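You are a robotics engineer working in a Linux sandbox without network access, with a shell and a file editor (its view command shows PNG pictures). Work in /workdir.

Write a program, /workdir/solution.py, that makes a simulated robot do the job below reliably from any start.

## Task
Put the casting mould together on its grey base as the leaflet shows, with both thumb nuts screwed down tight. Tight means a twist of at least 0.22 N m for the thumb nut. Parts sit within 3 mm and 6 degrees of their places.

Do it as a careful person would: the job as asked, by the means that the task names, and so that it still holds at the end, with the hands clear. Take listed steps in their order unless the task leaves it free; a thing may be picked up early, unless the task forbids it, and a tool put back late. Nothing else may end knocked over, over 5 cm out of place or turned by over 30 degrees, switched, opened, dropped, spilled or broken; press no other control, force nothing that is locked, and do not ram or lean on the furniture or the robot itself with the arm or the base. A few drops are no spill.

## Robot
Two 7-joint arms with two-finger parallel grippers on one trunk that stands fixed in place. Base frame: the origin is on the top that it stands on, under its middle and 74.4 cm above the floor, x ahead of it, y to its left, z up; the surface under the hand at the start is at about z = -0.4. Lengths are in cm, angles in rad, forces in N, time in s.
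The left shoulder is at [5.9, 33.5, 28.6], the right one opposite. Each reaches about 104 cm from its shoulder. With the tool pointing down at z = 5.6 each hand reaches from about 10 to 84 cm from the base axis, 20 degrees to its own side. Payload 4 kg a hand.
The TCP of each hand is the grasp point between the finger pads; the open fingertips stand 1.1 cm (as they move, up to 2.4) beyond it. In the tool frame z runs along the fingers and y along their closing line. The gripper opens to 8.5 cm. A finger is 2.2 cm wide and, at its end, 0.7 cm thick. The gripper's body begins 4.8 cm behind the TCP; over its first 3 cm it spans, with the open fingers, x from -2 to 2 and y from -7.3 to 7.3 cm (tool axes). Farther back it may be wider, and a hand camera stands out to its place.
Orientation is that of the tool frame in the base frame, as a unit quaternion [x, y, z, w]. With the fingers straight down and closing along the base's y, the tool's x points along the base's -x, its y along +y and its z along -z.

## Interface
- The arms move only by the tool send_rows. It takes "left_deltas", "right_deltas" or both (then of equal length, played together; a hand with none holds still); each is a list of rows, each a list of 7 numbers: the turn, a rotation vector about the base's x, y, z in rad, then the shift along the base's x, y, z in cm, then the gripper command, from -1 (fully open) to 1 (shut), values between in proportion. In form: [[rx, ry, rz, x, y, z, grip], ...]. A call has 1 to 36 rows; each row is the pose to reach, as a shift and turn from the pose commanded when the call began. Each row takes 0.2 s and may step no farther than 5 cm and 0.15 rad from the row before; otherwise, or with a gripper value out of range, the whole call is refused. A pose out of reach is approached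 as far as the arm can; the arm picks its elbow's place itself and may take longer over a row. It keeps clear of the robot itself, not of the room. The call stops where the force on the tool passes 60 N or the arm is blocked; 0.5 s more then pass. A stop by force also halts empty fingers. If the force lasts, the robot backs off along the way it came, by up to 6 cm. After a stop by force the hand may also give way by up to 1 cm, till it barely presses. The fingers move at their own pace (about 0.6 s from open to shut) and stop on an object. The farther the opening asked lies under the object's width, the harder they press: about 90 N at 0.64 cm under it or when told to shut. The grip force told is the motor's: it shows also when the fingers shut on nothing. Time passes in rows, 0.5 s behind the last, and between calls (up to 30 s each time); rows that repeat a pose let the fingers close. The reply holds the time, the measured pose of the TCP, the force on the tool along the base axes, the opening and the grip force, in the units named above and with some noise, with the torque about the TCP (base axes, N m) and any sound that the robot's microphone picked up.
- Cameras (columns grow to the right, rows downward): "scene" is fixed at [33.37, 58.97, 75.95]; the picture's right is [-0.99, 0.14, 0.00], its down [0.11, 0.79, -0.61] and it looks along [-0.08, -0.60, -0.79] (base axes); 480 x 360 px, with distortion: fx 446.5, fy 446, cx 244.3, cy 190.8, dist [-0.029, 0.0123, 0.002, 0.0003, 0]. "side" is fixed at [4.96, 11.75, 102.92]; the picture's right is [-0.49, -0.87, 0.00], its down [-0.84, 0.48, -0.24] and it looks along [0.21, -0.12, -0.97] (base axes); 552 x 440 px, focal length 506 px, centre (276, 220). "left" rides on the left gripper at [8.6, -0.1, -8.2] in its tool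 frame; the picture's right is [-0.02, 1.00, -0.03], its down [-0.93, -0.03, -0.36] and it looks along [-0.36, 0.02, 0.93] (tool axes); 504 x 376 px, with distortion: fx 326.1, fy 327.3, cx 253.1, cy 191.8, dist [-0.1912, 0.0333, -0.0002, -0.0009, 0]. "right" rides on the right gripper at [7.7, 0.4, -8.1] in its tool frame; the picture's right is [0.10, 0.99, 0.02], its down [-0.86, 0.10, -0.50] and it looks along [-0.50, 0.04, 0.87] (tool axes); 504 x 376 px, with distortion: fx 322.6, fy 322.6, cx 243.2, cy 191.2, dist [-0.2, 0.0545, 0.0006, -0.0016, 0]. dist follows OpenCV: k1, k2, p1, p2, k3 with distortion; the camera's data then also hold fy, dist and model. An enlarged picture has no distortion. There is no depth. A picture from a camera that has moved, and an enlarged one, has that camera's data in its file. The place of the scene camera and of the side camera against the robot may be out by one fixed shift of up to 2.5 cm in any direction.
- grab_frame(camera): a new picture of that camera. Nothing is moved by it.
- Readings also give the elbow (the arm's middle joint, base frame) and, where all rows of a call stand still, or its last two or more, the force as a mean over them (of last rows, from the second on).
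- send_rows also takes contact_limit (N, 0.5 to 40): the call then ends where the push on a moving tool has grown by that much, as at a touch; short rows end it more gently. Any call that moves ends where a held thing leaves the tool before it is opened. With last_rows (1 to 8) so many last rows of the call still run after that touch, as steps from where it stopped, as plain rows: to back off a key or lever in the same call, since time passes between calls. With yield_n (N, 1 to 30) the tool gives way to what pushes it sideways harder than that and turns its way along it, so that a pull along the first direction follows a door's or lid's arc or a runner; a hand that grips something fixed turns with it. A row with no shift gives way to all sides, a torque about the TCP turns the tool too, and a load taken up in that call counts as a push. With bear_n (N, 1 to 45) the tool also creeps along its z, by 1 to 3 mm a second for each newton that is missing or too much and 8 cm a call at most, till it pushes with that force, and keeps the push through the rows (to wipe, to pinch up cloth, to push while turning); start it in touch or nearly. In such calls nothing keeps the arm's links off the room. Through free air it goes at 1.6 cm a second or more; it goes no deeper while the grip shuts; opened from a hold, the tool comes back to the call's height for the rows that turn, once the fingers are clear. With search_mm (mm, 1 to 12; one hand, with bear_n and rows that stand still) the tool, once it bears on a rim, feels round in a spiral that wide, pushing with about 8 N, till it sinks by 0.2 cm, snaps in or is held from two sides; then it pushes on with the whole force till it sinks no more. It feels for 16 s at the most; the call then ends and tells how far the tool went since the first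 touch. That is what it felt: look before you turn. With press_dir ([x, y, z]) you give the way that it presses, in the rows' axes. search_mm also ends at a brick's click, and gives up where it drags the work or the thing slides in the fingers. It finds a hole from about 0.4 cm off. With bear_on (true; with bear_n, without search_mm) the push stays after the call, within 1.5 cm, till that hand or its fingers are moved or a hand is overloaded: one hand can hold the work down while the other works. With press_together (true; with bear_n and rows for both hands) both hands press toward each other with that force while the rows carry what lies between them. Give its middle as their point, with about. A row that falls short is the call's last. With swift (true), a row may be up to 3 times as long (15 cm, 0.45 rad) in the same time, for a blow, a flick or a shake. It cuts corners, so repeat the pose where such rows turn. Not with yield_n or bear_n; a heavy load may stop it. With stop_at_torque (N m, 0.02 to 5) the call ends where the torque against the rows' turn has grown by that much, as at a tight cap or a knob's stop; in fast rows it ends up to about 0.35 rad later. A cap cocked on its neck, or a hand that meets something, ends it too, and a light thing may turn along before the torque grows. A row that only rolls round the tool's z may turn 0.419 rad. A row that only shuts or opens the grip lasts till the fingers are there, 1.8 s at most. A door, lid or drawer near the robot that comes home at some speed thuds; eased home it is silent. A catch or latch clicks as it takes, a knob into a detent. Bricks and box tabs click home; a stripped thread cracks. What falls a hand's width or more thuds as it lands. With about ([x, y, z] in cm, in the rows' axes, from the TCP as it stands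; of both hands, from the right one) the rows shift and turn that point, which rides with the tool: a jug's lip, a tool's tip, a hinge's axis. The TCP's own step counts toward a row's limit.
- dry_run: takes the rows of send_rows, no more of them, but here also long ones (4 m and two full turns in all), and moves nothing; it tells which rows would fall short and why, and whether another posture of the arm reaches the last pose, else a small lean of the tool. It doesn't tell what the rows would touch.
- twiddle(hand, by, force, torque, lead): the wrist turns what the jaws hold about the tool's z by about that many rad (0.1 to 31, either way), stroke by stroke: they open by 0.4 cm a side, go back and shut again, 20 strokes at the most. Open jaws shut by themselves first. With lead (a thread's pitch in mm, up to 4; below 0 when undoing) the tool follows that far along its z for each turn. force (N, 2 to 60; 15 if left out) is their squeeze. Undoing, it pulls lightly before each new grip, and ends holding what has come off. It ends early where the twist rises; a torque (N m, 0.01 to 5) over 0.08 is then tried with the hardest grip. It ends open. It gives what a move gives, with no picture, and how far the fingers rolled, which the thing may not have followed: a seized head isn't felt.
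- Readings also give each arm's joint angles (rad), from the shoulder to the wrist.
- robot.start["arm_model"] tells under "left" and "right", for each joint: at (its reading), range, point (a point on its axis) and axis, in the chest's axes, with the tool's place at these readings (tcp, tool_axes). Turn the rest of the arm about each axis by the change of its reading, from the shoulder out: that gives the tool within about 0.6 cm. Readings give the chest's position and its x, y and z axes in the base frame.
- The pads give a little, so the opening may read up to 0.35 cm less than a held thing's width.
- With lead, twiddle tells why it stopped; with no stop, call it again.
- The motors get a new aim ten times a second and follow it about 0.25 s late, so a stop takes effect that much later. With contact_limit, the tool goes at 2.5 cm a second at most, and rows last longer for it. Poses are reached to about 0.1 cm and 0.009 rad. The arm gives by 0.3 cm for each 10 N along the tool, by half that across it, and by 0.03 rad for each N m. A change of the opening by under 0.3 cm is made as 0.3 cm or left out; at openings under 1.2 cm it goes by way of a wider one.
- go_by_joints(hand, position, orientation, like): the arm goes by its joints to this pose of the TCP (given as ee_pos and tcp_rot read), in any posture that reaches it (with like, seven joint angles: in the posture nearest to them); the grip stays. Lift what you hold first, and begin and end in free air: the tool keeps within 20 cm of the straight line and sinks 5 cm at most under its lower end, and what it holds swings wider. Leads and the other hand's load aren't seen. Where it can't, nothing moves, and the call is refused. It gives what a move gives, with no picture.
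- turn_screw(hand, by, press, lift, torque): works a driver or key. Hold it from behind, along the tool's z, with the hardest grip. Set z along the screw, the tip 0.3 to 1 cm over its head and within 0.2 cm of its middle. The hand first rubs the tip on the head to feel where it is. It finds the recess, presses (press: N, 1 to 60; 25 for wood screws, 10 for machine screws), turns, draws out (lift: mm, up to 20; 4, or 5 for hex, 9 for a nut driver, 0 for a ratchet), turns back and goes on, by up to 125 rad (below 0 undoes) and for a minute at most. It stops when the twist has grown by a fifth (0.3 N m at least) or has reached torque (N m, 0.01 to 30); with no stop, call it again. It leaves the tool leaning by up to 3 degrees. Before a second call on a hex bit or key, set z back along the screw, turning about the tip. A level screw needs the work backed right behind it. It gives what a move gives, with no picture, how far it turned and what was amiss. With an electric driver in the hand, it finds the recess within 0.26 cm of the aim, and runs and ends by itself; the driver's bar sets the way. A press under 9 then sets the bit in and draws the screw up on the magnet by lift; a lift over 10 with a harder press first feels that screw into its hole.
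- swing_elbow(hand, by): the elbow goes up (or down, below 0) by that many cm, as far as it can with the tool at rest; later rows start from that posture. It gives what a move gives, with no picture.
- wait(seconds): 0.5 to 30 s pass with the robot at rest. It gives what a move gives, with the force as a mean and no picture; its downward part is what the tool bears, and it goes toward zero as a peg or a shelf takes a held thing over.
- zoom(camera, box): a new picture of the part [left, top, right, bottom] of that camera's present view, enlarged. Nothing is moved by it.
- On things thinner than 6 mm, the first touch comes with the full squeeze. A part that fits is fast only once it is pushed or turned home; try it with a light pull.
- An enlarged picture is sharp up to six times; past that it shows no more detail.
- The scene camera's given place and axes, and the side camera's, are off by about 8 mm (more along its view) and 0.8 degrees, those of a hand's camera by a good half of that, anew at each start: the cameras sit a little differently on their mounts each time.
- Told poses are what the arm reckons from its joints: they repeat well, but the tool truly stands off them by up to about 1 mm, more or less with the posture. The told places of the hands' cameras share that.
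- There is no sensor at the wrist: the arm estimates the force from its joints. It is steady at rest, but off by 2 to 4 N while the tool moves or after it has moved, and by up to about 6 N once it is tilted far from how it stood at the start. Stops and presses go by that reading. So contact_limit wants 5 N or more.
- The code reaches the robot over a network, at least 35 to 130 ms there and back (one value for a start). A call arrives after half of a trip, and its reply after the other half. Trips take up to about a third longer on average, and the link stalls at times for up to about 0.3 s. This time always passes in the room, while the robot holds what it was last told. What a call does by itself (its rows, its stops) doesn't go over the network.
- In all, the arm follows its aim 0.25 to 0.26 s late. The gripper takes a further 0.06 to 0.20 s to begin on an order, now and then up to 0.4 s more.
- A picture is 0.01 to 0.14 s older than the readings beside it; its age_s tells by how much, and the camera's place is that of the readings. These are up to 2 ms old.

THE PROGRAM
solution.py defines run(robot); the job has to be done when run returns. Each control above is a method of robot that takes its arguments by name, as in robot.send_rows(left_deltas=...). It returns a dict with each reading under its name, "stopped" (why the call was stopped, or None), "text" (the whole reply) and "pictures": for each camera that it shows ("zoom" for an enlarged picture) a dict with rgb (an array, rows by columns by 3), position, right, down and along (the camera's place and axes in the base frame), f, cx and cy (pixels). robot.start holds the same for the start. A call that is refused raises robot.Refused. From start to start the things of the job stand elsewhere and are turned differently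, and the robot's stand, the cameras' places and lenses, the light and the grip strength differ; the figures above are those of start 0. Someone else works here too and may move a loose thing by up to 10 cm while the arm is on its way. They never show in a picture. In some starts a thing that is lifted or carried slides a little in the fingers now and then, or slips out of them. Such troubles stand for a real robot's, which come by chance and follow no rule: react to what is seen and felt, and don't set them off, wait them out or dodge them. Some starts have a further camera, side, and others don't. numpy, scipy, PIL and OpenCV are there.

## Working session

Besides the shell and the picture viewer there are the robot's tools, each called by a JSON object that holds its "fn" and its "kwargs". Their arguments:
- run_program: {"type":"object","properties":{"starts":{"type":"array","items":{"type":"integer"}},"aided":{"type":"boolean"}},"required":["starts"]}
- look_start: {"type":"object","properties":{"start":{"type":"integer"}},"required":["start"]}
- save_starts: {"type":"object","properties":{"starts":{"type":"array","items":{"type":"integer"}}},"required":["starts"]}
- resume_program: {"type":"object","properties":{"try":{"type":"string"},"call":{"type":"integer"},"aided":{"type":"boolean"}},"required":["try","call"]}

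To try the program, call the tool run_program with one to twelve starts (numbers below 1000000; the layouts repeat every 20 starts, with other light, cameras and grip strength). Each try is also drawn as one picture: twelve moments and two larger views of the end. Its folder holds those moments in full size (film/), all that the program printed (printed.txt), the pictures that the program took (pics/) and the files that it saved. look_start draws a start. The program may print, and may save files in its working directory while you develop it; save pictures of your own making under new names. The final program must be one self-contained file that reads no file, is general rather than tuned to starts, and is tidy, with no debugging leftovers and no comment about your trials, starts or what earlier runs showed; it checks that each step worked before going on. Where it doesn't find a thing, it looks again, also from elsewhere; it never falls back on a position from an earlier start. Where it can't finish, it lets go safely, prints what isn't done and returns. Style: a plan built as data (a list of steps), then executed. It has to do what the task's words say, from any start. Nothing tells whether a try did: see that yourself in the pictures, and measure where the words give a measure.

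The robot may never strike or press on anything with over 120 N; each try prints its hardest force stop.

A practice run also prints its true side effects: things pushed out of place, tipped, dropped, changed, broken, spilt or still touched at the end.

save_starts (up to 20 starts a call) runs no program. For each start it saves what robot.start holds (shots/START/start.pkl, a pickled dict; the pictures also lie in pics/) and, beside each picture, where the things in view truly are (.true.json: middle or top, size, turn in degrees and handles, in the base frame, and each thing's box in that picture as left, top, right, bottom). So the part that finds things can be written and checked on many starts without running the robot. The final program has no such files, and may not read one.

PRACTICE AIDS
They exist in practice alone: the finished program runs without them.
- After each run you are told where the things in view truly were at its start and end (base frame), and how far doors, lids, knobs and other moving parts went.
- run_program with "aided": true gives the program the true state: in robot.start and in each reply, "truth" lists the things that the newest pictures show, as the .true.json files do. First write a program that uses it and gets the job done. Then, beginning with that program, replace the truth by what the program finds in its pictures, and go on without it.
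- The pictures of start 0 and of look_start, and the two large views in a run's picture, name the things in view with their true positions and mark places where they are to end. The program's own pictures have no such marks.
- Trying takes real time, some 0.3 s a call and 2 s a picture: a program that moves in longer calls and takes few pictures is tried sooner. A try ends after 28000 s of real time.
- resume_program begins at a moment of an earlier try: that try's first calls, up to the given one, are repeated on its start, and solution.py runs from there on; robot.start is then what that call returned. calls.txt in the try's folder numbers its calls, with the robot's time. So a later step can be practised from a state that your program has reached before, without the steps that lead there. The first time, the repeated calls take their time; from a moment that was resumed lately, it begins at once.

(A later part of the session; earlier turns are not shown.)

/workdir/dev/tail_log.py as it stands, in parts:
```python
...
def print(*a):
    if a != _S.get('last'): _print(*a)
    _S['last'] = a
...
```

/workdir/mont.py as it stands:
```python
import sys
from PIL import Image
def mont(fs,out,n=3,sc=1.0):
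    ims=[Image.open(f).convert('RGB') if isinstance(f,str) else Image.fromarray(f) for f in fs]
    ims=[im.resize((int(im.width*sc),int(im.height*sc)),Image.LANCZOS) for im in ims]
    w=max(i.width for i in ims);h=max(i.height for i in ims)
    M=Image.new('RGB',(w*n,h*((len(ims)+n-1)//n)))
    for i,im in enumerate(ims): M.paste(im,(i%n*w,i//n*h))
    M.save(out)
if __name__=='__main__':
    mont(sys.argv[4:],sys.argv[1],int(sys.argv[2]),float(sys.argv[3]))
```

{"fn": "run_program", "kwargs": {"starts": [41,40,43,44,46,45,50,51,52,55,59,74]}}

```text
start 41: the program ran to its end; ended at 1542 s after 699 calls; force stops 0; side effects: none; picture: runs/040_start41/film.png
truly, at the start (base frame, cm): mould base middle [26.6, 18.4, 3.8], turned -80.0 degrees; round core middle [38.1, 29.9, 0.4], turned 108.0 degrees; corner post middle [51.7, -14.4, 2.3], turned -165.0 degrees; square core middle [37.8, -7.9, 0.4], turned -88.0 degrees; corner post middle [47.2, -16.2, 2.3], turned 98.0 degrees; square core middle [1.9, 19.7, 0.4], turned -95.0 degrees; corner post middle [12.9, -24.1, 2.3], turned 38.0 degrees; round core middle [42.9, -0.4, 0.4], turned 67.0 degrees; corner post middle [32.6, -24.7, 2.3], turned -78.0 degrees; mould wall middle [16.6, 40.3, 2.5], turned 99.0 degrees; mould wall middle [20.2, 40.8, 2.5], turned 99.0 degrees; mould wall middle [23.7, 41.4, 2.5], turned 99.0 degrees; mould wall middle [27.2, 42.0, 2.5], turned 99.0 degrees; blue divider middle [30.7, 42.6, 2.5], turned 99.0 degrees; yellow divider middle [34.2, 43.2, 2.5], turned 99.0 degrees; pouring collar middle [19.3, -10.2, -0.2], turned -77.0 degrees
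truly, at the end (base frame, cm): mould base middle [26.6, 18.8, 3.8], turned -81.0 degrees; round core middle [23.2, 21.4, 2.5], turned 139.0 degrees; corner post middle [21.6, 11.9, 3.3], turned -82.0 degrees; square core middle [24.1, 15.4, 2.5], turned -82.0 degrees; corner post middle [33.5, 13.7, 3.3], turned 98.0 degrees; square core middle [29.1, 22.3, 2.5], turned -81.0 degrees; corner post middle [31.7, 25.7, 3.3], turned -81.0 degrees; round core middle [30.1, 16.3, 2.5], turned 98.0 degrees; corner post middle [19.8, 23.9, 3.3], turned 9.0 degrees; mould wall middle [25.8, 24.8, 3.9], turned 9.0 degrees; mould wall middle [32.7, 19.7, 3.9], turned 99.0 degrees; mould wall middle [20.7, 17.9, 3.9], turned 99.0 degrees; mould wall middle [27.6, 12.8, 3.9], turned -172.0 degrees; blue divider middle [26.8, 18.8, 3.9], turned 99.0 degrees; yellow divider middle [26.7, 18.8, 3.9], turned 9.0 degrees; pouring collar middle [26.6, 18.8, 6.9], turned -82.0 degrees
The mould is put together, with both thumb nuts tight.

start 40: the program ran to its end; ended at 2182 s after 860 calls; force stops 0; side effects: none; picture: runs/040_start40/film.png
truly, at the start (base frame, cm): mould base middle [29.0, 7.9, 3.9], turned -84.0 degrees; round core middle [43.8, -4.0, 0.7], turned 135.0 degrees; corner post middle [24.9, -46.4, 2.5], turned 35.0 degrees; square core middle [31.2, -39.7, 0.7], turned -107.0 degrees; corner post middle [44.0, -13.3, 2.5], turned 122.0 degrees; square core middle [35.8, -6.3, 0.7], turned 2.0 degrees; corner post middle [19.6, -43.9, 2.5], turned 98.0 degrees; round core middle [45.4, 10.4, 0.7], turned 158.0 degrees; corner post middle [14.2, -0.3, 2.5], turned 147.0 degrees; mould wall middle [23.6, 32.0, 2.7], turned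 75.0 degrees; mould wall middle [26.8, 31.1, 2.7], turned 75.0 degrees; mould wall middle [30.0, 30.3, 2.7], turned 75.0 degrees; mould wall middle [33.2, 29.4, 2.7], turned 75.0 degrees; blue divider middle [39.7, 27.6, 2.7], turned 75.0 degrees; yellow divider middle [36.4, 28.5, 2.7], turned 75.0 degrees; pouring collar middle [22.2, -21.3, 0.1], turned -76.0 degrees
truly, at the end (base frame, cm): mould base middle [29.1, 7.9, 3.9], turned -84.0 degrees; round core middle [26.0, 10.4, 2.7], turned 141.0 degrees; corner post middle [22.8, 13.0, 3.4], turned 96.0 degrees; square core middle [31.6, 11.0, 2.7], turned -85.0 degrees; corner post middle [34.1, 14.1, 3.4], turned -174.0 degrees; square core middle [26.5, 4.8, 2.7], turned 6.0 degrees; corner post middle [24.0, 1.7, 3.4], turned -84.0 degrees; round core middle [32.2, 5.3, 2.7], turned 161.0 degrees; corner post middle [35.3, 2.9, 3.4], turned 96.0 degrees; mould wall middle [28.5, 13.6, 4.0], turned 6.0 degrees; mould wall middle [29.7, 2.3, 4.0], turned 6.0 degrees; mould wall middle [34.7, 8.5, 4.0], turned -84.0 degrees; mould wall middle [23.5, 7.3, 4.0], turned 96.0 degrees; blue divider middle [29.1, 7.9, 4.0], turned 96.0 degrees; yellow divider middle [29.1, 7.8, 4.0], turned 6.0 degrees; pouring collar middle [29.0, 7.9, 6.8], turned -84.0 degrees
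set the square cores on their pegs: a square core slipped out of the fingers
slide the walls into the posts: a mould wall slipped out of the fingers
slide the walls into the posts: no way was found for the right arm
slide the walls into the posts: a mould wall is not where it was
slide the walls into the posts: a mould wall is not where it was
The mould is put together, with both thumb nuts tight.

start 43: the program ran to its end; ended at 1760 s after 712 calls; force stops 0; side effects: none; picture: runs/040_start43/film.png
truly, at the start (base frame, cm): mould base middle [26.1, 20.8, 3.9], turned -84.0 degrees; round core middle [40.5, 30.5, 0.3], turned -89.0 degrees; corner post middle [13.4, -13.4, 2.4], turned 3.0 degrees; square core middle [41.7, -9.7, 0.3], turned 11.0 degrees; corner post middle [38.8, 8.3, 2.4], turned 55.0 degrees; square core middle [10.0, 15.5, 0.3], turned -65.0 degrees; corner post middle [47.2, 2.5, 2.4], turned -41.0 degrees; round core middle [42.2, 23.4, 0.3], turned -147.0 degrees; corner post middle [40.5, 0.9, 2.4], turned 80.0 degrees; mould wall middle [17.0, 42.1, 2.6], turned 104.0 degrees; mould wall middle [20.6, 42.9, 2.6], turned 104.0 degrees; mould wall middle [24.3, 43.8, 2.6], turned 104.0 degrees; mould wall middle [27.9, 44.7, 2.6], turned 104.0 degrees; blue divider middle [35.2, 46.5, 2.6], turned -76.0 degrees; yellow divider middle [31.6, 45.6, 2.6], turned -76.0 degrees; pouring collar middle [29.3, -6.3, -0.3], turned -80.0 degrees
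truly, at the end (base frame, cm): mould base middle [26.1, 20.8, 3.9], turned -84.0 degrees; round core middle [22.6, 23.7, 2.6], turned -83.0 degrees; corner post middle [31.7, 27.8, 3.4], turned -174.0 degrees; square core middle [28.9, 24.4, 2.6], turned 6.0 degrees; corner post middle [20.4, 13.8, 3.4], turned 96.0 degrees; square core middle [23.2, 17.4, 2.6], turned -84.0 degrees; corner post middle [19.0, 26.5, 3.4], turned 6.0 degrees; round core middle [29.5, 18.0, 2.6], turned -162.0 degrees; corner post middle [33.1, 15.1, 3.4], turned 96.0 degrees; mould wall middle [25.5, 27.2, 4.0], turned -174.0 degrees; mould wall middle [32.4, 21.6, 4.0], turned 96.0 degrees; mould wall middle [19.8, 20.2, 4.0], turned 96.0 degrees; mould wall middle [26.8, 14.4, 4.0], turned 6.0 degrees; blue divider middle [26.1, 20.9, 4.0], turned -84.0 degrees; yellow divider middle [26.1, 20.9, 4.0], turned -174.0 degrees; pouring collar middle [26.1, 20.8, 7.2], turned -84.0 degrees
slide the walls into the posts: a mould wall slipped out of the fingers
The mould is put together, with both thumb nuts tight.

start 44: the program ran to its end; ended at 1544 s after 665 calls; force stops 0; side effects: none; picture: runs/040_start44/film.png
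truly, at the start (base frame, cm): mould base middle [26.7, 7.0, 4.3], turned -85.0 degrees; round core middle [6.9, 8.6, 0.6], turned -80.0 degrees; corner post middle [35.3, -34.3, 2.8], turned -56.0 degrees; square core middle [40.0, 12.1, 0.6], turned 106.0 degrees; corner post middle [48.3, -27.7, 2.8], turned 48.0 degrees; square core middle [40.9, 5.7, 0.6], turned -88.0 degrees; corner post middle [44.6, -10.3, 2.8], turned 173.0 degrees; round core middle [44.4, -18.4, 0.6], turned -72.0 degrees; corner post middle [15.5, -9.9, 2.8], turned -152.0 degrees; mould wall middle [17.1, 29.3, 3.0], turned 96.0 degrees; mould wall middle [20.9, 29.8, 3.0], turned 96.0 degrees; mould wall middle [24.8, 30.2, 3.0], turned 96.0 degrees; mould wall middle [28.6, 30.6, 3.0], turned 96.0 degrees; blue divider middle [36.2, 31.5, 3.0], turned -84.0 degrees; yellow divider middle [32.4, 31.0, 3.0], turned -84.0 degrees; pouring collar middle [29.1, -19.4, 0.0], turned -79.0 degrees
truly, at the end (base frame, cm): mould base middle [26.4, 7.0, 4.3], turned -86.0 degrees; round core middle [22.9, 9.9, 3.0], turned -100.0 degrees; corner post middle [19.4, 13.0, 3.8], turned 4.0 degrees; square core middle [29.4, 10.5, 3.0], turned 94.0 degrees; corner post middle [32.4, 14.0, 3.8], turned 94.0 degrees; square core middle [23.4, 3.4, 3.0], turned -86.0 degrees; corner post middle [33.3, 0.9, 3.8], turned -176.0 degrees; round core middle [29.9, 3.9, 3.0], turned -68.0 degrees; corner post middle [20.4, 0.0, 3.8], turned -175.0 degrees; mould wall middle [25.9, 13.5, 4.5], turned -176.0 degrees; mould wall middle [32.9, 7.6, 4.5], turned 94.0 degrees; mould wall middle [19.9, 6.5, 4.5], turned 94.0 degrees; mould wall middle [26.9, 0.5, 4.5], turned 4.0 degrees; blue divider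 middle [26.5, 7.1, 4.5], turned -86.0 degrees; yellow divider middle [26.5, 7.1, 4.5], turned -175.0 degrees; pouring collar middle [26.4, 7.0, 7.7], turned -86.0 degrees
start the thumb nuts on the studs: no way was found for the left arm
The mould is put together, with both thumb nuts tight.

start 46: the program ran to its end; ended at 1655 s after 671 calls; force stops 0; side effects: none; picture: runs/040_start46/film.png
truly, at the start (base frame, cm): mould base middle [27.9, 15.5, 4.4], turned -83.0 degrees; round core middle [39.1, 22.7, 1.0], turned -29.0 degrees; corner post middle [15.0, 14.5, 3.0], turned 162.0 degrees; square core middle [36.1, -3.5, 1.0], turned -178.0 degrees; corner post middle [42.6, -23.8, 3.0], turned 80.0 degrees; square core middle [45.3, -16.8, 1.0], turned -8.0 degrees; corner post middle [19.0, -35.5, 3.0], turned 0.0 degrees; round core middle [42.6, 16.8, 1.0], turned -64.0 degrees; corner post middle [34.5, -33.9, 3.0], turned 47.0 degrees; mould wall middle [18.6, 43.2, 3.2], turned 81.0 degrees; mould wall middle [22.0, 42.6, 3.2], turned 81.0 degrees; mould wall middle [25.5, 42.1, 3.2], turned 81.0 degrees; mould wall middle [28.9, 41.5, 3.2], turned 81.0 degrees; blue divider middle [32.4, 41.0, 3.2], turned 81.0 degrees; yellow divider middle [35.9, 40.4, 3.2], turned 81.0 degrees; pouring collar middle [20.3, -9.0, 0.5], turned 11.0 degrees
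truly, at the end (base frame, cm): mould base middle [27.8, 15.5, 4.4], turned -84.0 degrees; round core middle [31.1, 12.9, 3.2], turned -69.0 degrees; corner post middle [22.5, 9.0, 4.0], turned -174.0 degrees; square core middle [25.2, 12.3, 3.2], turned -174.0 degrees; corner post middle [34.3, 10.3, 4.0], turned 97.0 degrees; square core middle [30.4, 18.8, 3.2], turned 7.0 degrees; corner post middle [33.1, 22.1, 4.0], turned -174.0 degrees; round core middle [24.5, 18.2, 3.2], turned -35.0 degrees; corner post middle [21.3, 20.9, 4.0], turned 96.0 degrees; mould wall middle [28.4, 9.6, 4.5], turned 6.0 degrees; mould wall middle [27.2, 21.5, 4.5], turned 6.0 degrees; mould wall middle [21.8, 14.9, 4.5], turned 96.0 degrees; mould wall middle [33.6, 16.2, 4.5], turned -84.0 degrees; blue divider middle [27.7, 15.5, 4.5], turned 96.0 degrees; yellow divider middle [27.7, 15.5, 4.5], turned 6.0 degrees; pouring collar middle [27.7, 15.6, 7.5], turned 96.0 degrees
The mould is put together, with both thumb nuts tight.

start 45: the program ran to its end; ended at 1615 s after 795 calls; force stops 0; side effects: none; picture: runs/040_start45/film.png
truly, at the start (base frame, cm): mould base middle [22.6, 14.8, 4.6], turned -92.0 degrees; round core middle [37.0, 17.2, 0.9], turned -112.0 degrees; corner post middle [2.1, 9.3, 3.1], turned -34.0 degrees; square core middle [37.3, -3.0, 0.9], turned -172.0 degrees; corner post middle [34.8, 8.3, 3.1], turned 117.0 degrees; square core middle [4.5, -23.5, 0.9], turned 64.0 degrees; corner post middle [34.7, -22.3, 3.1], turned 92.0 degrees; round core middle [38.3, 4.5, 0.9], turned -77.0 degrees; corner post middle [21.2, -32.4, 3.1], turned 64.0 degrees; mould wall middle [19.7, 39.0, 3.3], turned 85.0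 degrees; mould wall middle [23.5, 38.7, 3.3], turned 85.0 degrees; mould wall middle [27.4, 38.4, 3.3], turned 85.0 degrees; mould wall middle [31.2, 38.1, 3.3], turned 85.0 degrees; blue divider middle [38.9, 37.5, 3.3], turned -95.0 degrees; yellow divider middle [35.1, 37.8, 3.3], turned -95.0 degrees; pouring collar middle [19.0, -13.5, 0.3], turned -87.0 degrees
truly, at the end (base frame, cm): mould base middle [22.8, 15.1, 4.6], turned -93.0 degrees; round core middle [19.7, 18.5, 3.3], turned -93.0 degrees; corner post middle [15.9, 8.9, 4.1], turned -94.0 degrees; square core middle [19.4, 12.0, 3.3], turned -93.0 degrees; corner post middle [29.0, 8.1, 4.2], turned 87.0 degrees; square core middle [26.3, 18.1, 3.3], turned -93.0 degrees; corner post middle [29.8, 21.2, 4.2], turned 176.0 degrees; round core middle [25.9, 11.6, 3.3], turned -81.0 degrees; corner post middle [16.7, 22.0, 4.1], turned -3.0 degrees; mould wall middle [22.5, 8.4, 4.8], turned -4.0 degrees; mould wall middle [29.4, 14.6, 4.8], turned 87.0 degrees; mould wall middle [16.3, 15.5, 4.8], turned 86.0 degrees; mould wall middle [23.2, 21.7, 4.8], turned 176.0 degrees; blue divider middle [22.8, 15.0, 4.8], turned -93.0 degrees; yellow divider middle [22.8, 15.0, 4.8], turned 176.0 degrees; pouring collar middle [22.9, 15.0, 8.0], turned -94.0 degrees
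The mould is put together, with both thumb nuts tight.

start 50: the program ran to its end; ended at 1965 s after 729 calls; force stops 0; side effects: none; picture: runs/040_start50/film.png
truly, at the start (base frame, cm): mould base middle [15.2, 19.3, 4.2], turned 7.0 degrees; round core middle [13.8, -8.7, 0.9], turned -97.0 degrees; corner post middle [39.1, -21.3, 2.8], turned -178.0 degrees; square core middle [38.0, 16.8, 0.9], turned 104.0 degrees; corner post middle [41.2, 1.1, 2.8], turned 174.0 degrees; square core middle [32.4, -27.1, 0.9], turned -96.0 degrees; corner post middle [14.6, -34.2, 2.8], turned 34.0 degrees; round core middle [33.3, 27.3, 0.9], turned -122.0 degrees; corner post middle [35.7, -35.6, 2.8], turned -162.0 degrees; mould wall middle [18.3, 37.1, 3.0], turned 100.0 degrees; mould wall middle [21.7, 37.7, 3.0], turned 100.0 degrees; mould wall middle [25.1, 38.3, 3.0], turned 100.0 degrees; mould wall middle [28.6, 38.9, 3.0], turned 100.0 degrees; blue divider middle [35.4, 40.0, 3.0], turned -80.0 degrees; yellow divider middle [32.0, 39.4, 3.0], turned -80.0 degrees; pouring collar middle [28.6, -10.4, 0.3], turned -89.0 degrees
truly, at the end (base frame, cm): mould base middle [15.2, 19.2, 4.2], turned 6.0 degrees; round core middle [12.6, 16.0, 3.0], turned -112.0 degrees; corner post middle [20.4, 25.8, 3.8], turned -84.0 degrees; square core middle [18.4, 16.7, 3.0], turned 97.0 degrees; corner post middle [21.7, 14.1, 3.8], turned -174.0 degrees; square core middle [11.9, 21.9, 3.0], turned -83.0 degrees; corner post middle [8.6, 24.5, 3.8], turned 6.0 degrees; round core middle [17.8, 22.5, 3.0], turned -116.0 degrees; corner post middle [10.0, 12.8, 3.8], turned 7.0 degrees; mould wall middle [9.3, 18.7, 4.4],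 turned 97.0 degrees; mould wall middle [15.8, 13.5, 4.4], turned 6.0 degrees; mould wall middle [14.5, 25.2, 4.4], turned -174.0 degrees; mould wall middle [21.1, 20.0, 4.4], turned 97.0 degrees; blue divider middle [15.2, 19.4, 4.4], turned 6.0 degrees; yellow divider middle [15.2, 19.4, 4.4], turned -84.0 degrees; pouring collar middle [15.1, 19.3, 7.3], turned -173.0 degrees
stand the posts in their sockets: no way was found for the right arm
lay the collar over the studs: a pouring collar is not where it was
The mould is put together, with both thumb nuts tight.

start 51: the program ran to its end; ended at 2087 s after 910 calls; force stops 0; side effects: none; picture: runs/040_start51/film.png
truly, at the start (base frame, cm): mould base middle [30.1, 11.1, 3.7], turned 90.0 degrees; round core middle [17.0, 9.0, 0.5], turned -174.0 degrees; corner post middle [34.8, -11.9, 2.4], turned 81.0 degrees; square core middle [45.2, -2.1, 0.5], turned -131.0 degrees; corner post middle [25.2, -35.0, 2.4], turned -133.0 degrees; square core middle [9.1, 25.1, 0.5], turned 100.0 degrees; corner post middle [36.8, -26.3, 2.4], turned -92.0 degrees; round core middle [43.0, 15.2, 0.5], turned -149.0 degrees; corner post middle [43.2, -29.0, 2.4], turned -14.0 degrees; mould wall middle [18.2, 37.2, 2.5], turned 89.0 degrees; mould wall middle [21.6, 37.2, 2.5], turned 89.0 degrees; mould wall middle [24.9, 37.1, 2.5], turned 89.0 degrees; mould wall middle [28.3, 37.1, 2.5], turned 89.0 degrees; blue divider middle [31.6, 37.0, 2.5], turned 89.0 degrees; yellow divider middle [35.0, 37.0, 2.5], turned 90.0 degrees; pouring collar middle [21.4, -18.8, -0.1], turned 4.0 degrees
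truly, at the end (base frame, cm): mould base middle [29.7, 11.0, 3.7], turned 89.0 degrees; round core middle [26.9, 13.9, 2.6], turned 179.0 degrees; corner post middle [24.2, 16.8, 3.3], turned -1.0 degrees; square core middle [32.5, 13.8, 2.6], turned -92.0 degrees; corner post middle [35.5, 16.5, 3.3], turned 179.0 degrees; square core middle [26.8, 8.3, 2.6], turned -2.0 degrees; corner post middle [23.8, 5.5, 3.3], turned -91.0 degrees; round core middle [32.4, 8.1, 2.6], turned -174.0 degrees; corner post middle [35.2, 5.2, 3.3], turned -1.0 degrees; mould wall middle [29.5, 5.3, 3.8], turned -2.0 degrees; mould wall middle [35.3, 10.9, 3.8], turned 88.0 degrees; mould wall middle [24.0, 11.2, 3.8], turned 88.0 degrees; mould wall middle [29.8, 16.7, 3.8], turned 178.0 degrees; blue divider middle [29.7, 11.0, 3.8], turned 88.0 degrees; yellow divider middle [29.7, 11.0, 3.8], turned -2.0 degrees; pouring collar middle [29.7, 11.1, 6.6], turned 89.0 degrees
set the round cores on their pegs: a round core is not where it was
stand the posts in their sockets: a corner post slipped out of the fingers
lay the collar over the studs: a pouring collar slipped out of the fingers
start the thumb nuts on the studs: a thumb nut slipped out of the fingers
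The mould is put together, with both thumb nuts tight.

start 52: the program ran to its end; ended at 2681 s after 901 calls; force stops 0; side effects: none; picture: runs/040_start52/film.png
truly, at the start (base frame, cm): mould base middle [25.7, 11.7, 4.3], turned -88.0 degrees; round core middle [40.0, 19.4, 0.7], turned -126.0 degrees; corner post middle [35.2, -10.8, 2.8], turned -107.0 degrees; square core middle [7.1, -19.2, 0.7], turned -80.0 degrees; corner post middle [7.8, 4.7, 2.8], turned 118.0 degrees; square core middle [40.4, 37.0, 0.7], turned -70.0 degrees; corner post middle [42.5, -25.7, 2.8], turned 166.0 degrees; round core middle [38.2, -4.9, 0.7], turned 174.0 degrees; corner post middle [29.2, -33.9, 2.8], turned -15.0 degrees; mould wall middle [14.5, 33.8, 3.0], turned 91.0 degrees; mould wall middle [18.1, 33.8, 3.0], turned 91.0 degrees; mould wall middle [21.8, 33.9, 3.0], turned 91.0 degrees; mould wall middle [25.5, 33.9, 3.0], turned 91.0 degrees; blue divider middle [29.1, 34.0, 3.0], turned 91.0 degrees; yellow divider middle [32.8, 34.0, 3.0], turned 91.0 degrees; pouring collar middle [20.4, -14.3, 0.1], turned -102.0 degrees
truly, at the end (base frame, cm): mould base middle [25.5, 11.9, 4.3], turned -89.0 degrees; round core middle [22.4, 15.0, 3.0], turned -149.0 degrees; corner post middle [31.8, 5.7, 3.8], turned -89.0 degrees; square core middle [28.6, 15.1, 3.0], turned -89.0 degrees; corner post middle [19.4, 5.6, 3.8], turned 91.0 degrees; square core middle [22.4, 8.8, 3.0], turned -180.0 degrees; corner post middle [31.6, 18.2, 3.8], turned -179.0 degrees; round core middle [28.7, 8.8, 3.0], turned -163.0 degrees; corner post middle [19.2, 18.0, 3.8], turned 91.0 degrees; mould wall middle [25.5, 5.7, 4.4], turned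 1.0 degrees; mould wall middle [25.5, 18.2, 4.4], turned -179.0 degrees; mould wall middle [31.8, 12.1, 4.4], turned 91.0 degrees; mould wall middle [19.3, 11.9, 4.4], turned 91.0 degrees; blue divider middle [25.5, 12.0, 4.4], turned 90.0 degrees; yellow divider middle [25.5, 12.0, 4.4], turned 1.0 degrees; pouring collar middle [25.6, 11.9, 7.5], turned -89.0 degrees
slide the walls into the posts: a mould wall slipped out of the fingers
slide the walls into the posts: a mould wall slipped out of the fingers
slide the walls into the posts: no way was found for the right arm
slide the walls into the posts: no way was found for the right arm
cross it with the yellow divider: a yellow divider is not where it was
start the thumb nuts on the studs: a thumb nut slipped out of the fingers
The mould is put together, with both thumb nuts tight.

start 55: the program ran to its end; ended at 2340 s after 918 calls; force stops 0; side effects: none; picture: runs/040_start55/film.png
truly, at the start (base frame, cm): mould base middle [23.3, 12.0, 3.8], turned -90.0 degrees; round core middle [21.5, -28.0, 0.3], turned -118.0 degrees; corner post middle [1.0, -17.8, 2.4], turned 29.0 degrees; square core middle [36.1, 3.9, 0.3], turned -175.0 degrees; corner post middle [32.2, -18.2, 2.4], turned 92.0 degrees; square core middle [3.7, 15.5, 0.3], turned -11.0 degrees; corner post middle [25.3, -36.6, 2.4], turned 153.0 degrees; round core middle [38.0, -26.6, 0.3], turned 100.0 degrees; corner post middle [11.4, -2.6, 2.4], turned 128.0 degrees; mould wall middle [15.3, 37.5, 2.5], turned 91.0 degrees; mould wall middle [18.9, 37.6, 2.5], turned 91.0 degrees; mould wall middle [22.6, 37.6, 2.5], turned 91.0 degrees; mould wall middle [26.2, 37.7, 2.5], turned 91.0 degrees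; blue divider middle [33.5, 37.8, 2.5], turned 91.0 degrees; yellow divider middle [29.9, 37.7, 2.5], turned 91.0 degrees; pouring collar middle [21.8, -12.8, -0.3], turned -94.0 degrees
truly, at the end (base frame, cm): mould base middle [23.2, 12.1, 3.8], turned -90.0 degrees; round core middle [20.1, 15.2, 2.6], turned -64.0 degrees; corner post middle [29.4, 5.9, 3.4], turned 90.0 degrees; square core middle [26.3, 15.2, 2.6], turned 180.0 degrees; corner post middle [17.0, 5.9, 3.4], turned -180.0 degrees; square core middle [20.1, 9.0, 2.6], turned 0.0 degrees; corner post middle [17.0, 18.3, 3.3], turned -90.0 degrees; round core middle [26.2, 9.0, 2.6], turned 144.0 degrees; corner post middle [29.4, 18.2, 3.4], turned 90.0 degrees; mould wall middle [23.2, 5.9, 4.0], turned 0.0 degrees; mould wall middle [23.3, 18.3, 4.0], turned 180.0 degrees; mould wall middle [17.0, 12.1, 4.0], turned 90.0 degrees; mould wall middle [29.4, 12.1, 4.0], turned 90.0 degrees; blue divider middle [23.2, 12.1, 4.0], turned -90.0 degrees; yellow divider middle [23.2, 12.2, 4.0], turned 180.0 degrees; pouring collar middle [23.2, 12.0, 7.0], turned -90.0 degrees
set the round cores on their pegs: a round core slipped out of the fingers
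hang the blue divider in the walls: no way was found for the right arm
lay the collar over the studs: a pouring collar slipped out of the fingers
start the thumb nuts on the studs: a thumb nut is not where it was
start the thumb nuts on the studs: a thumb nut slipped out of the fingers
The mould is put together, with both thumb nuts tight.

start 59: the program ran to its end; ended at 1598 s after 722 calls; force stops 0; side effects: none; picture: runs/040_start59/film.png
truly, at the start (base frame, cm): mould base middle [23.2, 8.4, 3.9], turned 78.0 degrees; round core middle [42.7, 18.3, 0.5], turned -115.0 degrees; corner post middle [17.5, -31.6, 2.5], turned -54.0 degrees; square core middle [42.7, -1.4, 0.5], turned -118.0 degrees; corner post middle [36.8, -27.7, 2.5], turned 125.0 degrees; square core middle [35.4, 6.8, 0.5], turned -121.0 degrees; corner post middle [35.9, -1.8, 2.5], turned -168.0 degrees; round core middle [47.7, 5.6, 0.5], turned 12.0 degrees; corner post middle [41.3, -34.3, 2.5], turned -29.0 degrees; mould wall middle [27.1, 33.9, 2.7], turned 80.0 degrees; mould wall middle [30.6, 33.3, 2.7], turned 80.0 degrees; mould wall middle [34.2, 32.6, 2.7], turned 80.0 degrees; mould wall middle [37.7, 32.0, 2.7], turned 80.0 degrees; blue divider middle [41.2, 31.4, 2.7], turned 80.0 degrees; yellow divider middle [44.7, 30.8, 2.7], turned 80.0 degrees; pouring collar middle [19.9, -17.5, -0.1], turned -101.0 degrees
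truly, at the end (base frame, cm): mould base middle [23.1, 8.5, 3.9], turned 78.0 degrees; round core middle [25.5, 4.9, 2.7], turned -174.0 degrees; corner post middle [16.0, 3.8, 3.5], turned -12.0 degrees; square core middle [19.6, 6.2, 2.7], turned -102.0 degrees; corner post middle [18.4, 15.7, 3.5], turned 168.0 degrees; square core middle [26.8, 10.9, 2.7], turned -102.0 degrees; corner post middle [27.8, 1.3, 3.5], turned 168.0 degrees; round core middle [20.8, 12.1, 2.7], turned 66.0 degrees; corner post middle [30.3, 13.1, 3.5], turned -12.0 degrees; mould wall middle [17.2, 9.7, 4.1], turned 78.0 degrees; mould wall middle [24.5, 14.5, 4.1], turned 168.0 degrees; mould wall middle [22.0, 2.5, 4.1], turned -12.0 degrees; mould wall middle [29.1, 7.2, 4.1], turned 78.0 degrees; blue divider middle [23.3, 8.5, 4.1], turned 78.0 degrees; yellow divider middle [23.2, 8.4, 4.1], turned -12.0 degrees; pouring collar middle [23.2, 8.5, 7.0], turned 78.0 degrees
The mould is put together, with both thumb nuts tight.

start 74: the program ran to its end; ended at 1617 s after 718 calls; force stops 0; side effects: none; picture: runs/040_start74/film.png
truly, at the start (base frame, cm): mould base middle [26.0, 11.8, 4.4], turned -78.0 degrees; round core middle [40.7, -13.9, 0.9], turned -101.0 degrees; corner post middle [40.4, -37.8, 2.9], turned -142.0 degrees; square core middle [40.9, 43.6, 0.9], turned -140.0 degrees; corner post middle [3.1, 13.1, 2.9], turned -83.0 degrees; square core middle [12.6, 4.5, 0.9], turned 171.0 degrees; corner post middle [12.1, -4.2, 2.9], turned 117.0 degrees; round core middle [36.1, 23.9, 0.9], turned -89.0 degrees; corner post middle [37.2, -33.1, 2.9], turned 87.0 degrees; mould wall middle [15.5, 35.0, 3.1], turned 96.0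 degrees; mould wall middle [19.2, 35.4, 3.1], turned 96.0 degrees; mould wall middle [22.8, 35.7, 3.1], turned 96.0 degrees; mould wall middle [26.5, 36.1, 3.1], turned 96.0 degrees; blue divider middle [30.1, 36.5, 3.1], turned 96.0 degrees; yellow divider middle [33.7, 36.9, 3.1], turned 96.0 degrees; pouring collar middle [28.4, -16.8, 0.2], turned -79.0 degrees
truly, at the end (base frame, cm): mould base middle [26.0, 11.8, 4.4], turned -78.0 degrees; round core middle [29.7, 9.5, 3.1], turned -42.0 degrees; corner post middle [30.8, 19.2, 3.9], turned -78.0 degrees; square core middle [28.5, 15.5, 3.1], turned -168.0 degrees; corner post middle [21.3, 4.4, 3.9], turned -78.0 degrees; square core middle [23.7, 8.2, 3.1], turned -168.0 degrees; corner post middle [33.5, 7.0, 3.9], turned -168.0 degrees; round core middle [22.4, 14.2, 3.1], turned -168.0 degrees; corner post middle [18.7, 16.6, 3.9], turned 102.0 degrees; mould wall middle [27.5, 5.7, 4.5], turned -168.0 degrees; mould wall middle [24.8, 18.0, 4.5], turned -168.0 degrees; mould wall middle [32.2, 13.1, 4.5], turned 102.0 degrees; mould wall middle [19.9, 10.6, 4.5], turned 102.0 degrees; blue divider middle [26.1, 11.9, 4.5], turned 102.0 degrees; yellow divider middle [26.1, 11.9, 4.5], turned 11.0 degrees; pouring collar middle [26.1, 11.8, 7.5], turned -78.0 degrees
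slide the walls into the posts: no way was found for the right arm
The mould is put together, with both thumb nuts tight.
```

```bash
cd /workdir && md5sum solution.py && ls runs/040_start41 runs/040_start41/film && ls runs/040_start41/pics | tail -6 && tail -75 runs/040_start41/calls.txt | cut -c1-260 | head -60
```

```text
b527ff7a9686ed9798fa5a35a714d60c  solution.py
runs/040_start41:
calls.txt
film
film.png
pics
printed.txt
solution.py

runs/040_start41/film:
00_0s.png
01_72s.png
02_99s.png
03_195s.png
04_277s.png
05_347s.png
06_487s.png
07_605s.png
08_837s.png
09_1209s.png
10_1366s.png
11_1542s.png
743_zoom.json
743_zoom.png
747_zoom.json
747_zoom.png
748_zoom.json
748_zoom.png
625 1422.7 s send_rows
626 1423.5 s send_rows
627 1424.3 s send_rows
628 1425.3 s send_rows
629 1426.5 s send_rows
630 1427.5 s send_rows
631 1429.5 s send_rows
632 1430.7 s send_rows
633 1431.5 s send_rows
634 1436.8 s send_rows
635 1439.4 s go_by_joints
636 1447.1 s go_by_joints
637 1448.5 s send_rows
638 1458.7 s go_by_joints
639 1458.7 s zoom
640 1458.8 s zoom
641 1461.2 s send_rows
642 1465.2 s send_rows
643 1467.2 s send_rows
644 1469.4 s send_rows
645 1472.9 s send_rows
646 1474.6 s send_rows
647 1475.4 s send_rows
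648 1476.2 s send_rows
649 1477.0 s send_rows
650 1477.8 s send_rows
651 1478.6 s send_rows
652 1479.4 s send_rows
653 1480.4 s send_rows
654 1481.3 s send_rows
655 1482.1 s send_rows
656 1482.9 s send_rows
657 1483.7 s send_rows
658 1484.5 s send_rows
659 1485.3 s send_rows
660 1486.2 s send_rows
661 1487.0 s send_rows
662 1487.8 s send_rows
663 1488.8 s send_rows
664 1490.0 s send_rows
665 1492.5 s send_rows
666 1492.6 s zoom
667 1492.8 s zoom
668 1496.2 s send_rows
669 1497.7 s send_rows
670 1499.2 s send_rows
671 1500.0 s send_rows
672 1500.8 s send_rows
673 1501.6 s send_rows
674 1502.5 s send_rows
675 1503.3 s send_rows
676 1504.1 s send_rows
677 1504.9 s send_rows
678 1506.6 s send_rows
679 1507.9 s send_rows
680 1509.5 s send_rows
681 1510.3 s send_rows
682 1512.1 s send_rows
683 1513.5 s send_rows
684 1514.9 s send_rows
```

View /workdir/runs/040_start52/film.png

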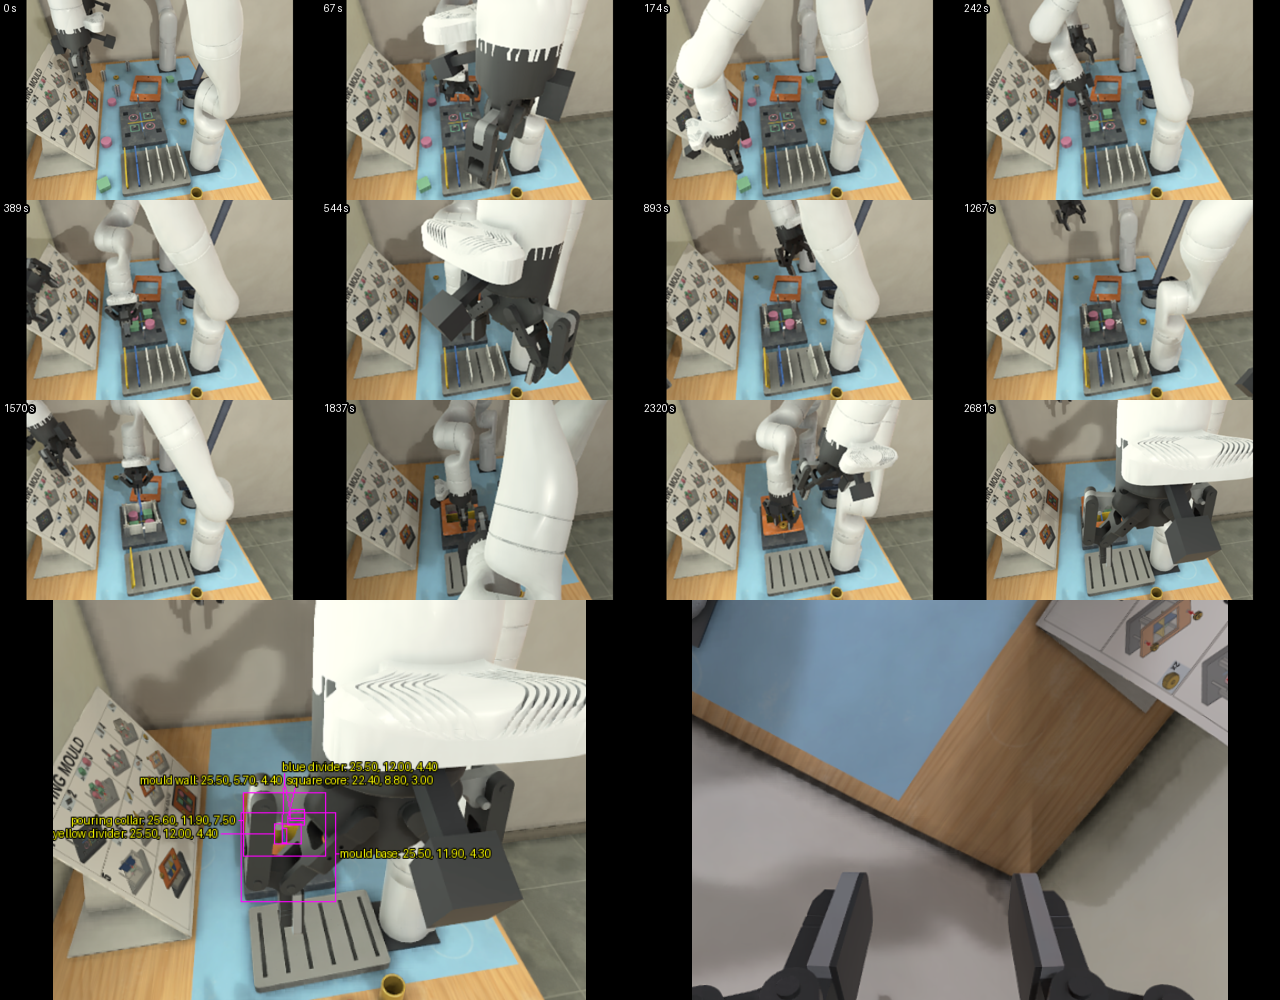

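```bash
cd /workdir && cat > /tmp/ends.py <<'E'
import numpy as np
# base, rc, post, sq, post, sq, post, rc, post, 4 walls, blue, yellow, collar  (x y z yaw)
D={41:"26.6 18.8 3.8 -81;23.2 21.4 2.5 139;21.6 11.9 3.3 -82;24.1 15.4 2.5 -82;33.5 13.7 3.3 98;29.1 22.3 2.5 -81;31.7 25.7 3.3 -81;30.1 16.3 2.5 98;19.8 23.9 3.3 9;25.8 24.8 3.9 9;32.7 19.7 3.9 99;20.7 17.9 3.9 99;27.6 12.8 3.9 -172;26.8 18.8 3.9 99;26.7 18.8 3.9 9;26.6 18.8 6.9 -82",
40:"29.1 7.9 3.9 -84;26.0 10.4 2.7 141;22.8 13.0 3.4 96;31.6 11.0 2.7 -85;34.1 14.1 3.4 -174;26.5 4.8 2.7 6;24.0 1.7 3.4 -84;32.2 5.3 2.7 161;35.3 2.9 3.4 96;28.5 13.6 4.0 6;29.7 2.3 4.0 6;34.7 8.5 4.0 -84;23.5 7.3 4.0 96;29.1 7.9 4.0 96;29.1 7.8 4.0 6;29.0 7.9 6.8 -84",
43:"26.1 20.8 3.9 -84;22.6 23.7 2.6 -83;31.7 27.8 3.4 -174;28.9 24.4 2.6 6;20.4 13.8 3.4 96;23.2 17.4 2.6 -84;19.0 26.5 3.4 6;29.5 18.0 2.6 -162;33.1 15.1 3.4 96;25.5 27.2 4.0 -174;32.4 21.6 4.0 96;19.8 20.2 4.0 96;26.8 14.4 4.0 6;26.1 20.9 4.0 -84;26.1 20.9 4.0 -174;26.1 20.8 7.2 -84",
44:"26.4 7.0 4.3 -86;22.9 9.9 3.0 -100;19.4 13.0 3.8 4;29.4 10.5 3.0 94;32.4 14.0 3.8 94;23.4 3.4 3.0 -86;33.3 0.9 3.8 -176;29.9 3.9 3.0 -68;20.4 0.0 3.8 -175;25.9 13.5 4.5 -176;32.9 7.6 4.5 94;19.9 6.5 4.5 94;26.9 0.5 4.5 4;26.5 7.1 4.5 -86;26.5 7.1 4.5 -175;26.4 7.0 7.7 -86",
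46:"27.8 15.5 4.4 -84;31.1 12.9 3.2 -69;22.5 9.0 4.0 -174;25.2 12.3 3.2 -174;34.3 10.3 4.0 97;30.4 18.8 3.2 7;33.1 22.1 4.0 -174;24.5 18.2 3.2 -35;21.3 20.9 4.0 96;28.4 9.6 4.5 6;27.2 21.5 4.5 6;21.8 14.9 4.5 96;33.6 16.2 4.5 -84;27.7 15.5 4.5 96;27.7 15.5 4.5 6;27.7 15.6 7.5 96",
45:"22.8 15.1 4.6 -93;19.7 18.5 3.3 -93;15.9 8.9 4.1 -94;19.4 12.0 3.3 -93;29.0 8.1 4.2 87;26.3 18.1 3.3 -93;29.8 21.2 4.2 176;25.9 11.6 3.3 -81;16.7 22.0 4.1 -3;22.5 8.4 4.8 -4;29.4 14.6 4.8 87;16.3 15.5 4.8 86;23.2 21.7 4.8 176;22.8 15.0 4.8 -93;22.8 15.0 4.8 176;22.9 15.0 8.0 -94",
50:"15.2 19.2 4.2 6;12.6 16.0 3.0 -112;20.4 25.8 3.8 -84;18.4 16.7 3.0 97;21.7 14.1 3.8 -174;11.9 21.9 3.0 -83;8.6 24.5 3.8 6;17.8 22.5 3.0 -116;10.0 12.8 3.8 7;9.3 18.7 4.4 97;15.8 13.5 4.4 6;14.5 25.2 4.4 -174;21.1 20.0 4.4 97;15.2 19.4 4.4 6;15.2 19.4 4.4 -84;15.1 19.3 7.3 -173",
51:"29.7 11.0 3.7 89;26.9 13.9 2.6 179;24.2 16.8 3.3 -1;32.5 13.8 2.6 -92;35.5 16.5 3.3 179;26.8 8.3 2.6 -2;23.8 5.5 3.3 -91;32.4 8.1 2.6 -174;35.2 5.2 3.3 -1;29.5 5.3 3.8 -2;35.3 10.9 3.8 88;24.0 11.2 3.8 88;29.8 16.7 3.8 178;29.7 11.0 3.8 88;29.7 11.0 3.8 -2;29.7 11.1 6.6 89",
52:"25.5 11.9 4.3 -89;22.4 15.0 3.0 -149;31.8 5.7 3.8 -89;28.6 15.1 3.0 -89;19.4 5.6 3.8 91;22.4 8.8 3.0 -180;31.6 18.2 3.8 -179;28.7 8.8 3.0 -163;19.2 18.0 3.8 91;25.5 5.7 4.4 1;25.5 18.2 4.4 -179;31.8 12.1 4.4 91;19.3 11.9 4.4 91;25.5 12.0 4.4 90;25.5 12.0 4.4 1;25.6 11.9 7.5 -89",
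55:"23.2 12.1 3.8 -90;20.1 15.2 2.6 -64;29.4 5.9 3.4 90;26.3 15.2 2.6 180;17.0 5.9 3.4 -180;20.1 9.0 2.6 0;17.0 18.3 3.3 -90;26.2 9.0 2.6 144;29.4 18.2 3.4 90;23.2 5.9 4.0 0;23.3 18.3 4.0 180;17.0 12.1 4.0 90;29.4 12.1 4.0 90;23.2 12.1 4.0 -90;23.2 12.2 4.0 180;23.2 12.0 7.0 -90",
59:"23.1 8.5 3.9 78;25.5 4.9 2.7 -174;16.0 3.8 3.5 -12;19.6 6.2 2.7 -102;18.4 15.7 3.5 168;26.8 10.9 2.7 -102;27.8 1.3 3.5 168;20.8 12.1 2.7 66;30.3 13.1 3.5 -12;17.2 9.7 4.1 78;24.5 14.5 4.1 168;22.0 2.5 4.1 -12;29.1 7.2 4.1 78;23.3 8.5 4.1 78;23.2 8.4 4.1 -12;23.2 8.5 7.0 78",
74:"26.0 11.8 4.4 -78;29.7 9.5 3.1 -42;30.8 19.2 3.9 -78;28.5 15.5 3.1 -168;21.3 4.4 3.9 -78;23.7 8.2 3.1 -168;33.5 7.0 3.9 -168;22.4 14.2 3.1 -168;18.7 16.6 3.9 102;27.5 5.7 4.5 -168;24.8 18.0 4.5 -168;32.2 13.1 4.5 102;19.9 10.6 4.5 102;26.1 11.9 4.5 102;26.1 11.9 4.5 11;26.1 11.8 7.5 -78"}
K="rc p sq p sq p rc p w w w w b y c".split(); B=(1,-1)
S={'rc':[(i*2.45,i*2.45,.9,0) for i in B],'sq':[(i*2.45,-i*2.45,.9,0) for i in B],'p':[(i*4.9,j*4.9,1.5,0) for i in B for j in B],
'w':[(0,i*4.9,2,0) for i in B]+[(i*4.9,0,2,90) for i in B],'b':[(0,0,2,0)],'y':[(0,0,2,90)],'c':[(0,0,4.4,0)]}
P={'rc':1e-9,'sq':90,'p':90,'w':180,'b':180,'y':180,'c':180}
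for st,t in D.items():
    a=np.array([r.split() for r in t.split(';')],float); b=a[0]; a=a[1:]
    y=np.radians(b[3]); R=np.array([[np.cos(y),-np.sin(y)],[np.sin(y),np.cos(y)]])
    xy=(a[:,:2]-b[:2])@R; s=np.mean([np.linalg.norm(v) for v,k in zip(xy,K) if k=='p'])/4.9/2**.5
    z=a[:,2]-(b[2]-(5.525-1.8)/2*s); e=[];g=[]
    for v,zz,k,yy in zip(xy,z,K,a[:,3]):
        q=min(S[k],key=lambda q:np.linalg.norm(np.r_[v,zz]-s*np.array(q[:3])))
        e.append(np.linalg.norm(np.r_[v,zz]-s*np.array(q[:3]))); g.append(abs((yy-b[3]-q[3]+P[k]/2)%P[k]-P[k]/2))
    print(st,'scale %.2f worst %.1f mm (%s)  %.0f deg'%(s,10*max(e),K[int(np.argmax(e))],max(g)))
E
python3 /tmp/ends.py
F=""; for s in 41 40 43 44 46 45 50 51 52 55 59 74; do F="$F $(ls runs/040_start$s/pics/*zoom.png | sort -V | tail -4)"; done; python3 mont.py v/nuts40.png 8 0.36 $F
```

```text
41 scale 1.23 worst 2.1 mm (b)  1 deg
40 scale 1.16 worst 1.2 mm (p)  1 deg
43 scale 1.30 worst 1.6 mm (w)  0 deg
44 scale 1.33 worst 1.5 mm (w)  1 deg
46 scale 1.21 worst 1.5 mm (w)  1 deg
45 scale 1.34 worst 1.7 mm (p)  1 deg
50 scale 1.20 worst 2.0 mm (b)  1 deg
51 scale 1.16 worst 1.5 mm (p)  1 deg
52 scale 1.27 worst 1.6 mm (w)  1 deg
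55 scale 1.26 worst 1.1 mm (p)  0 deg
59 scale 1.24 worst 2.0 mm (b)  0 deg
74 scale 1.27 worst 2.2 mm (w)  1 deg
```

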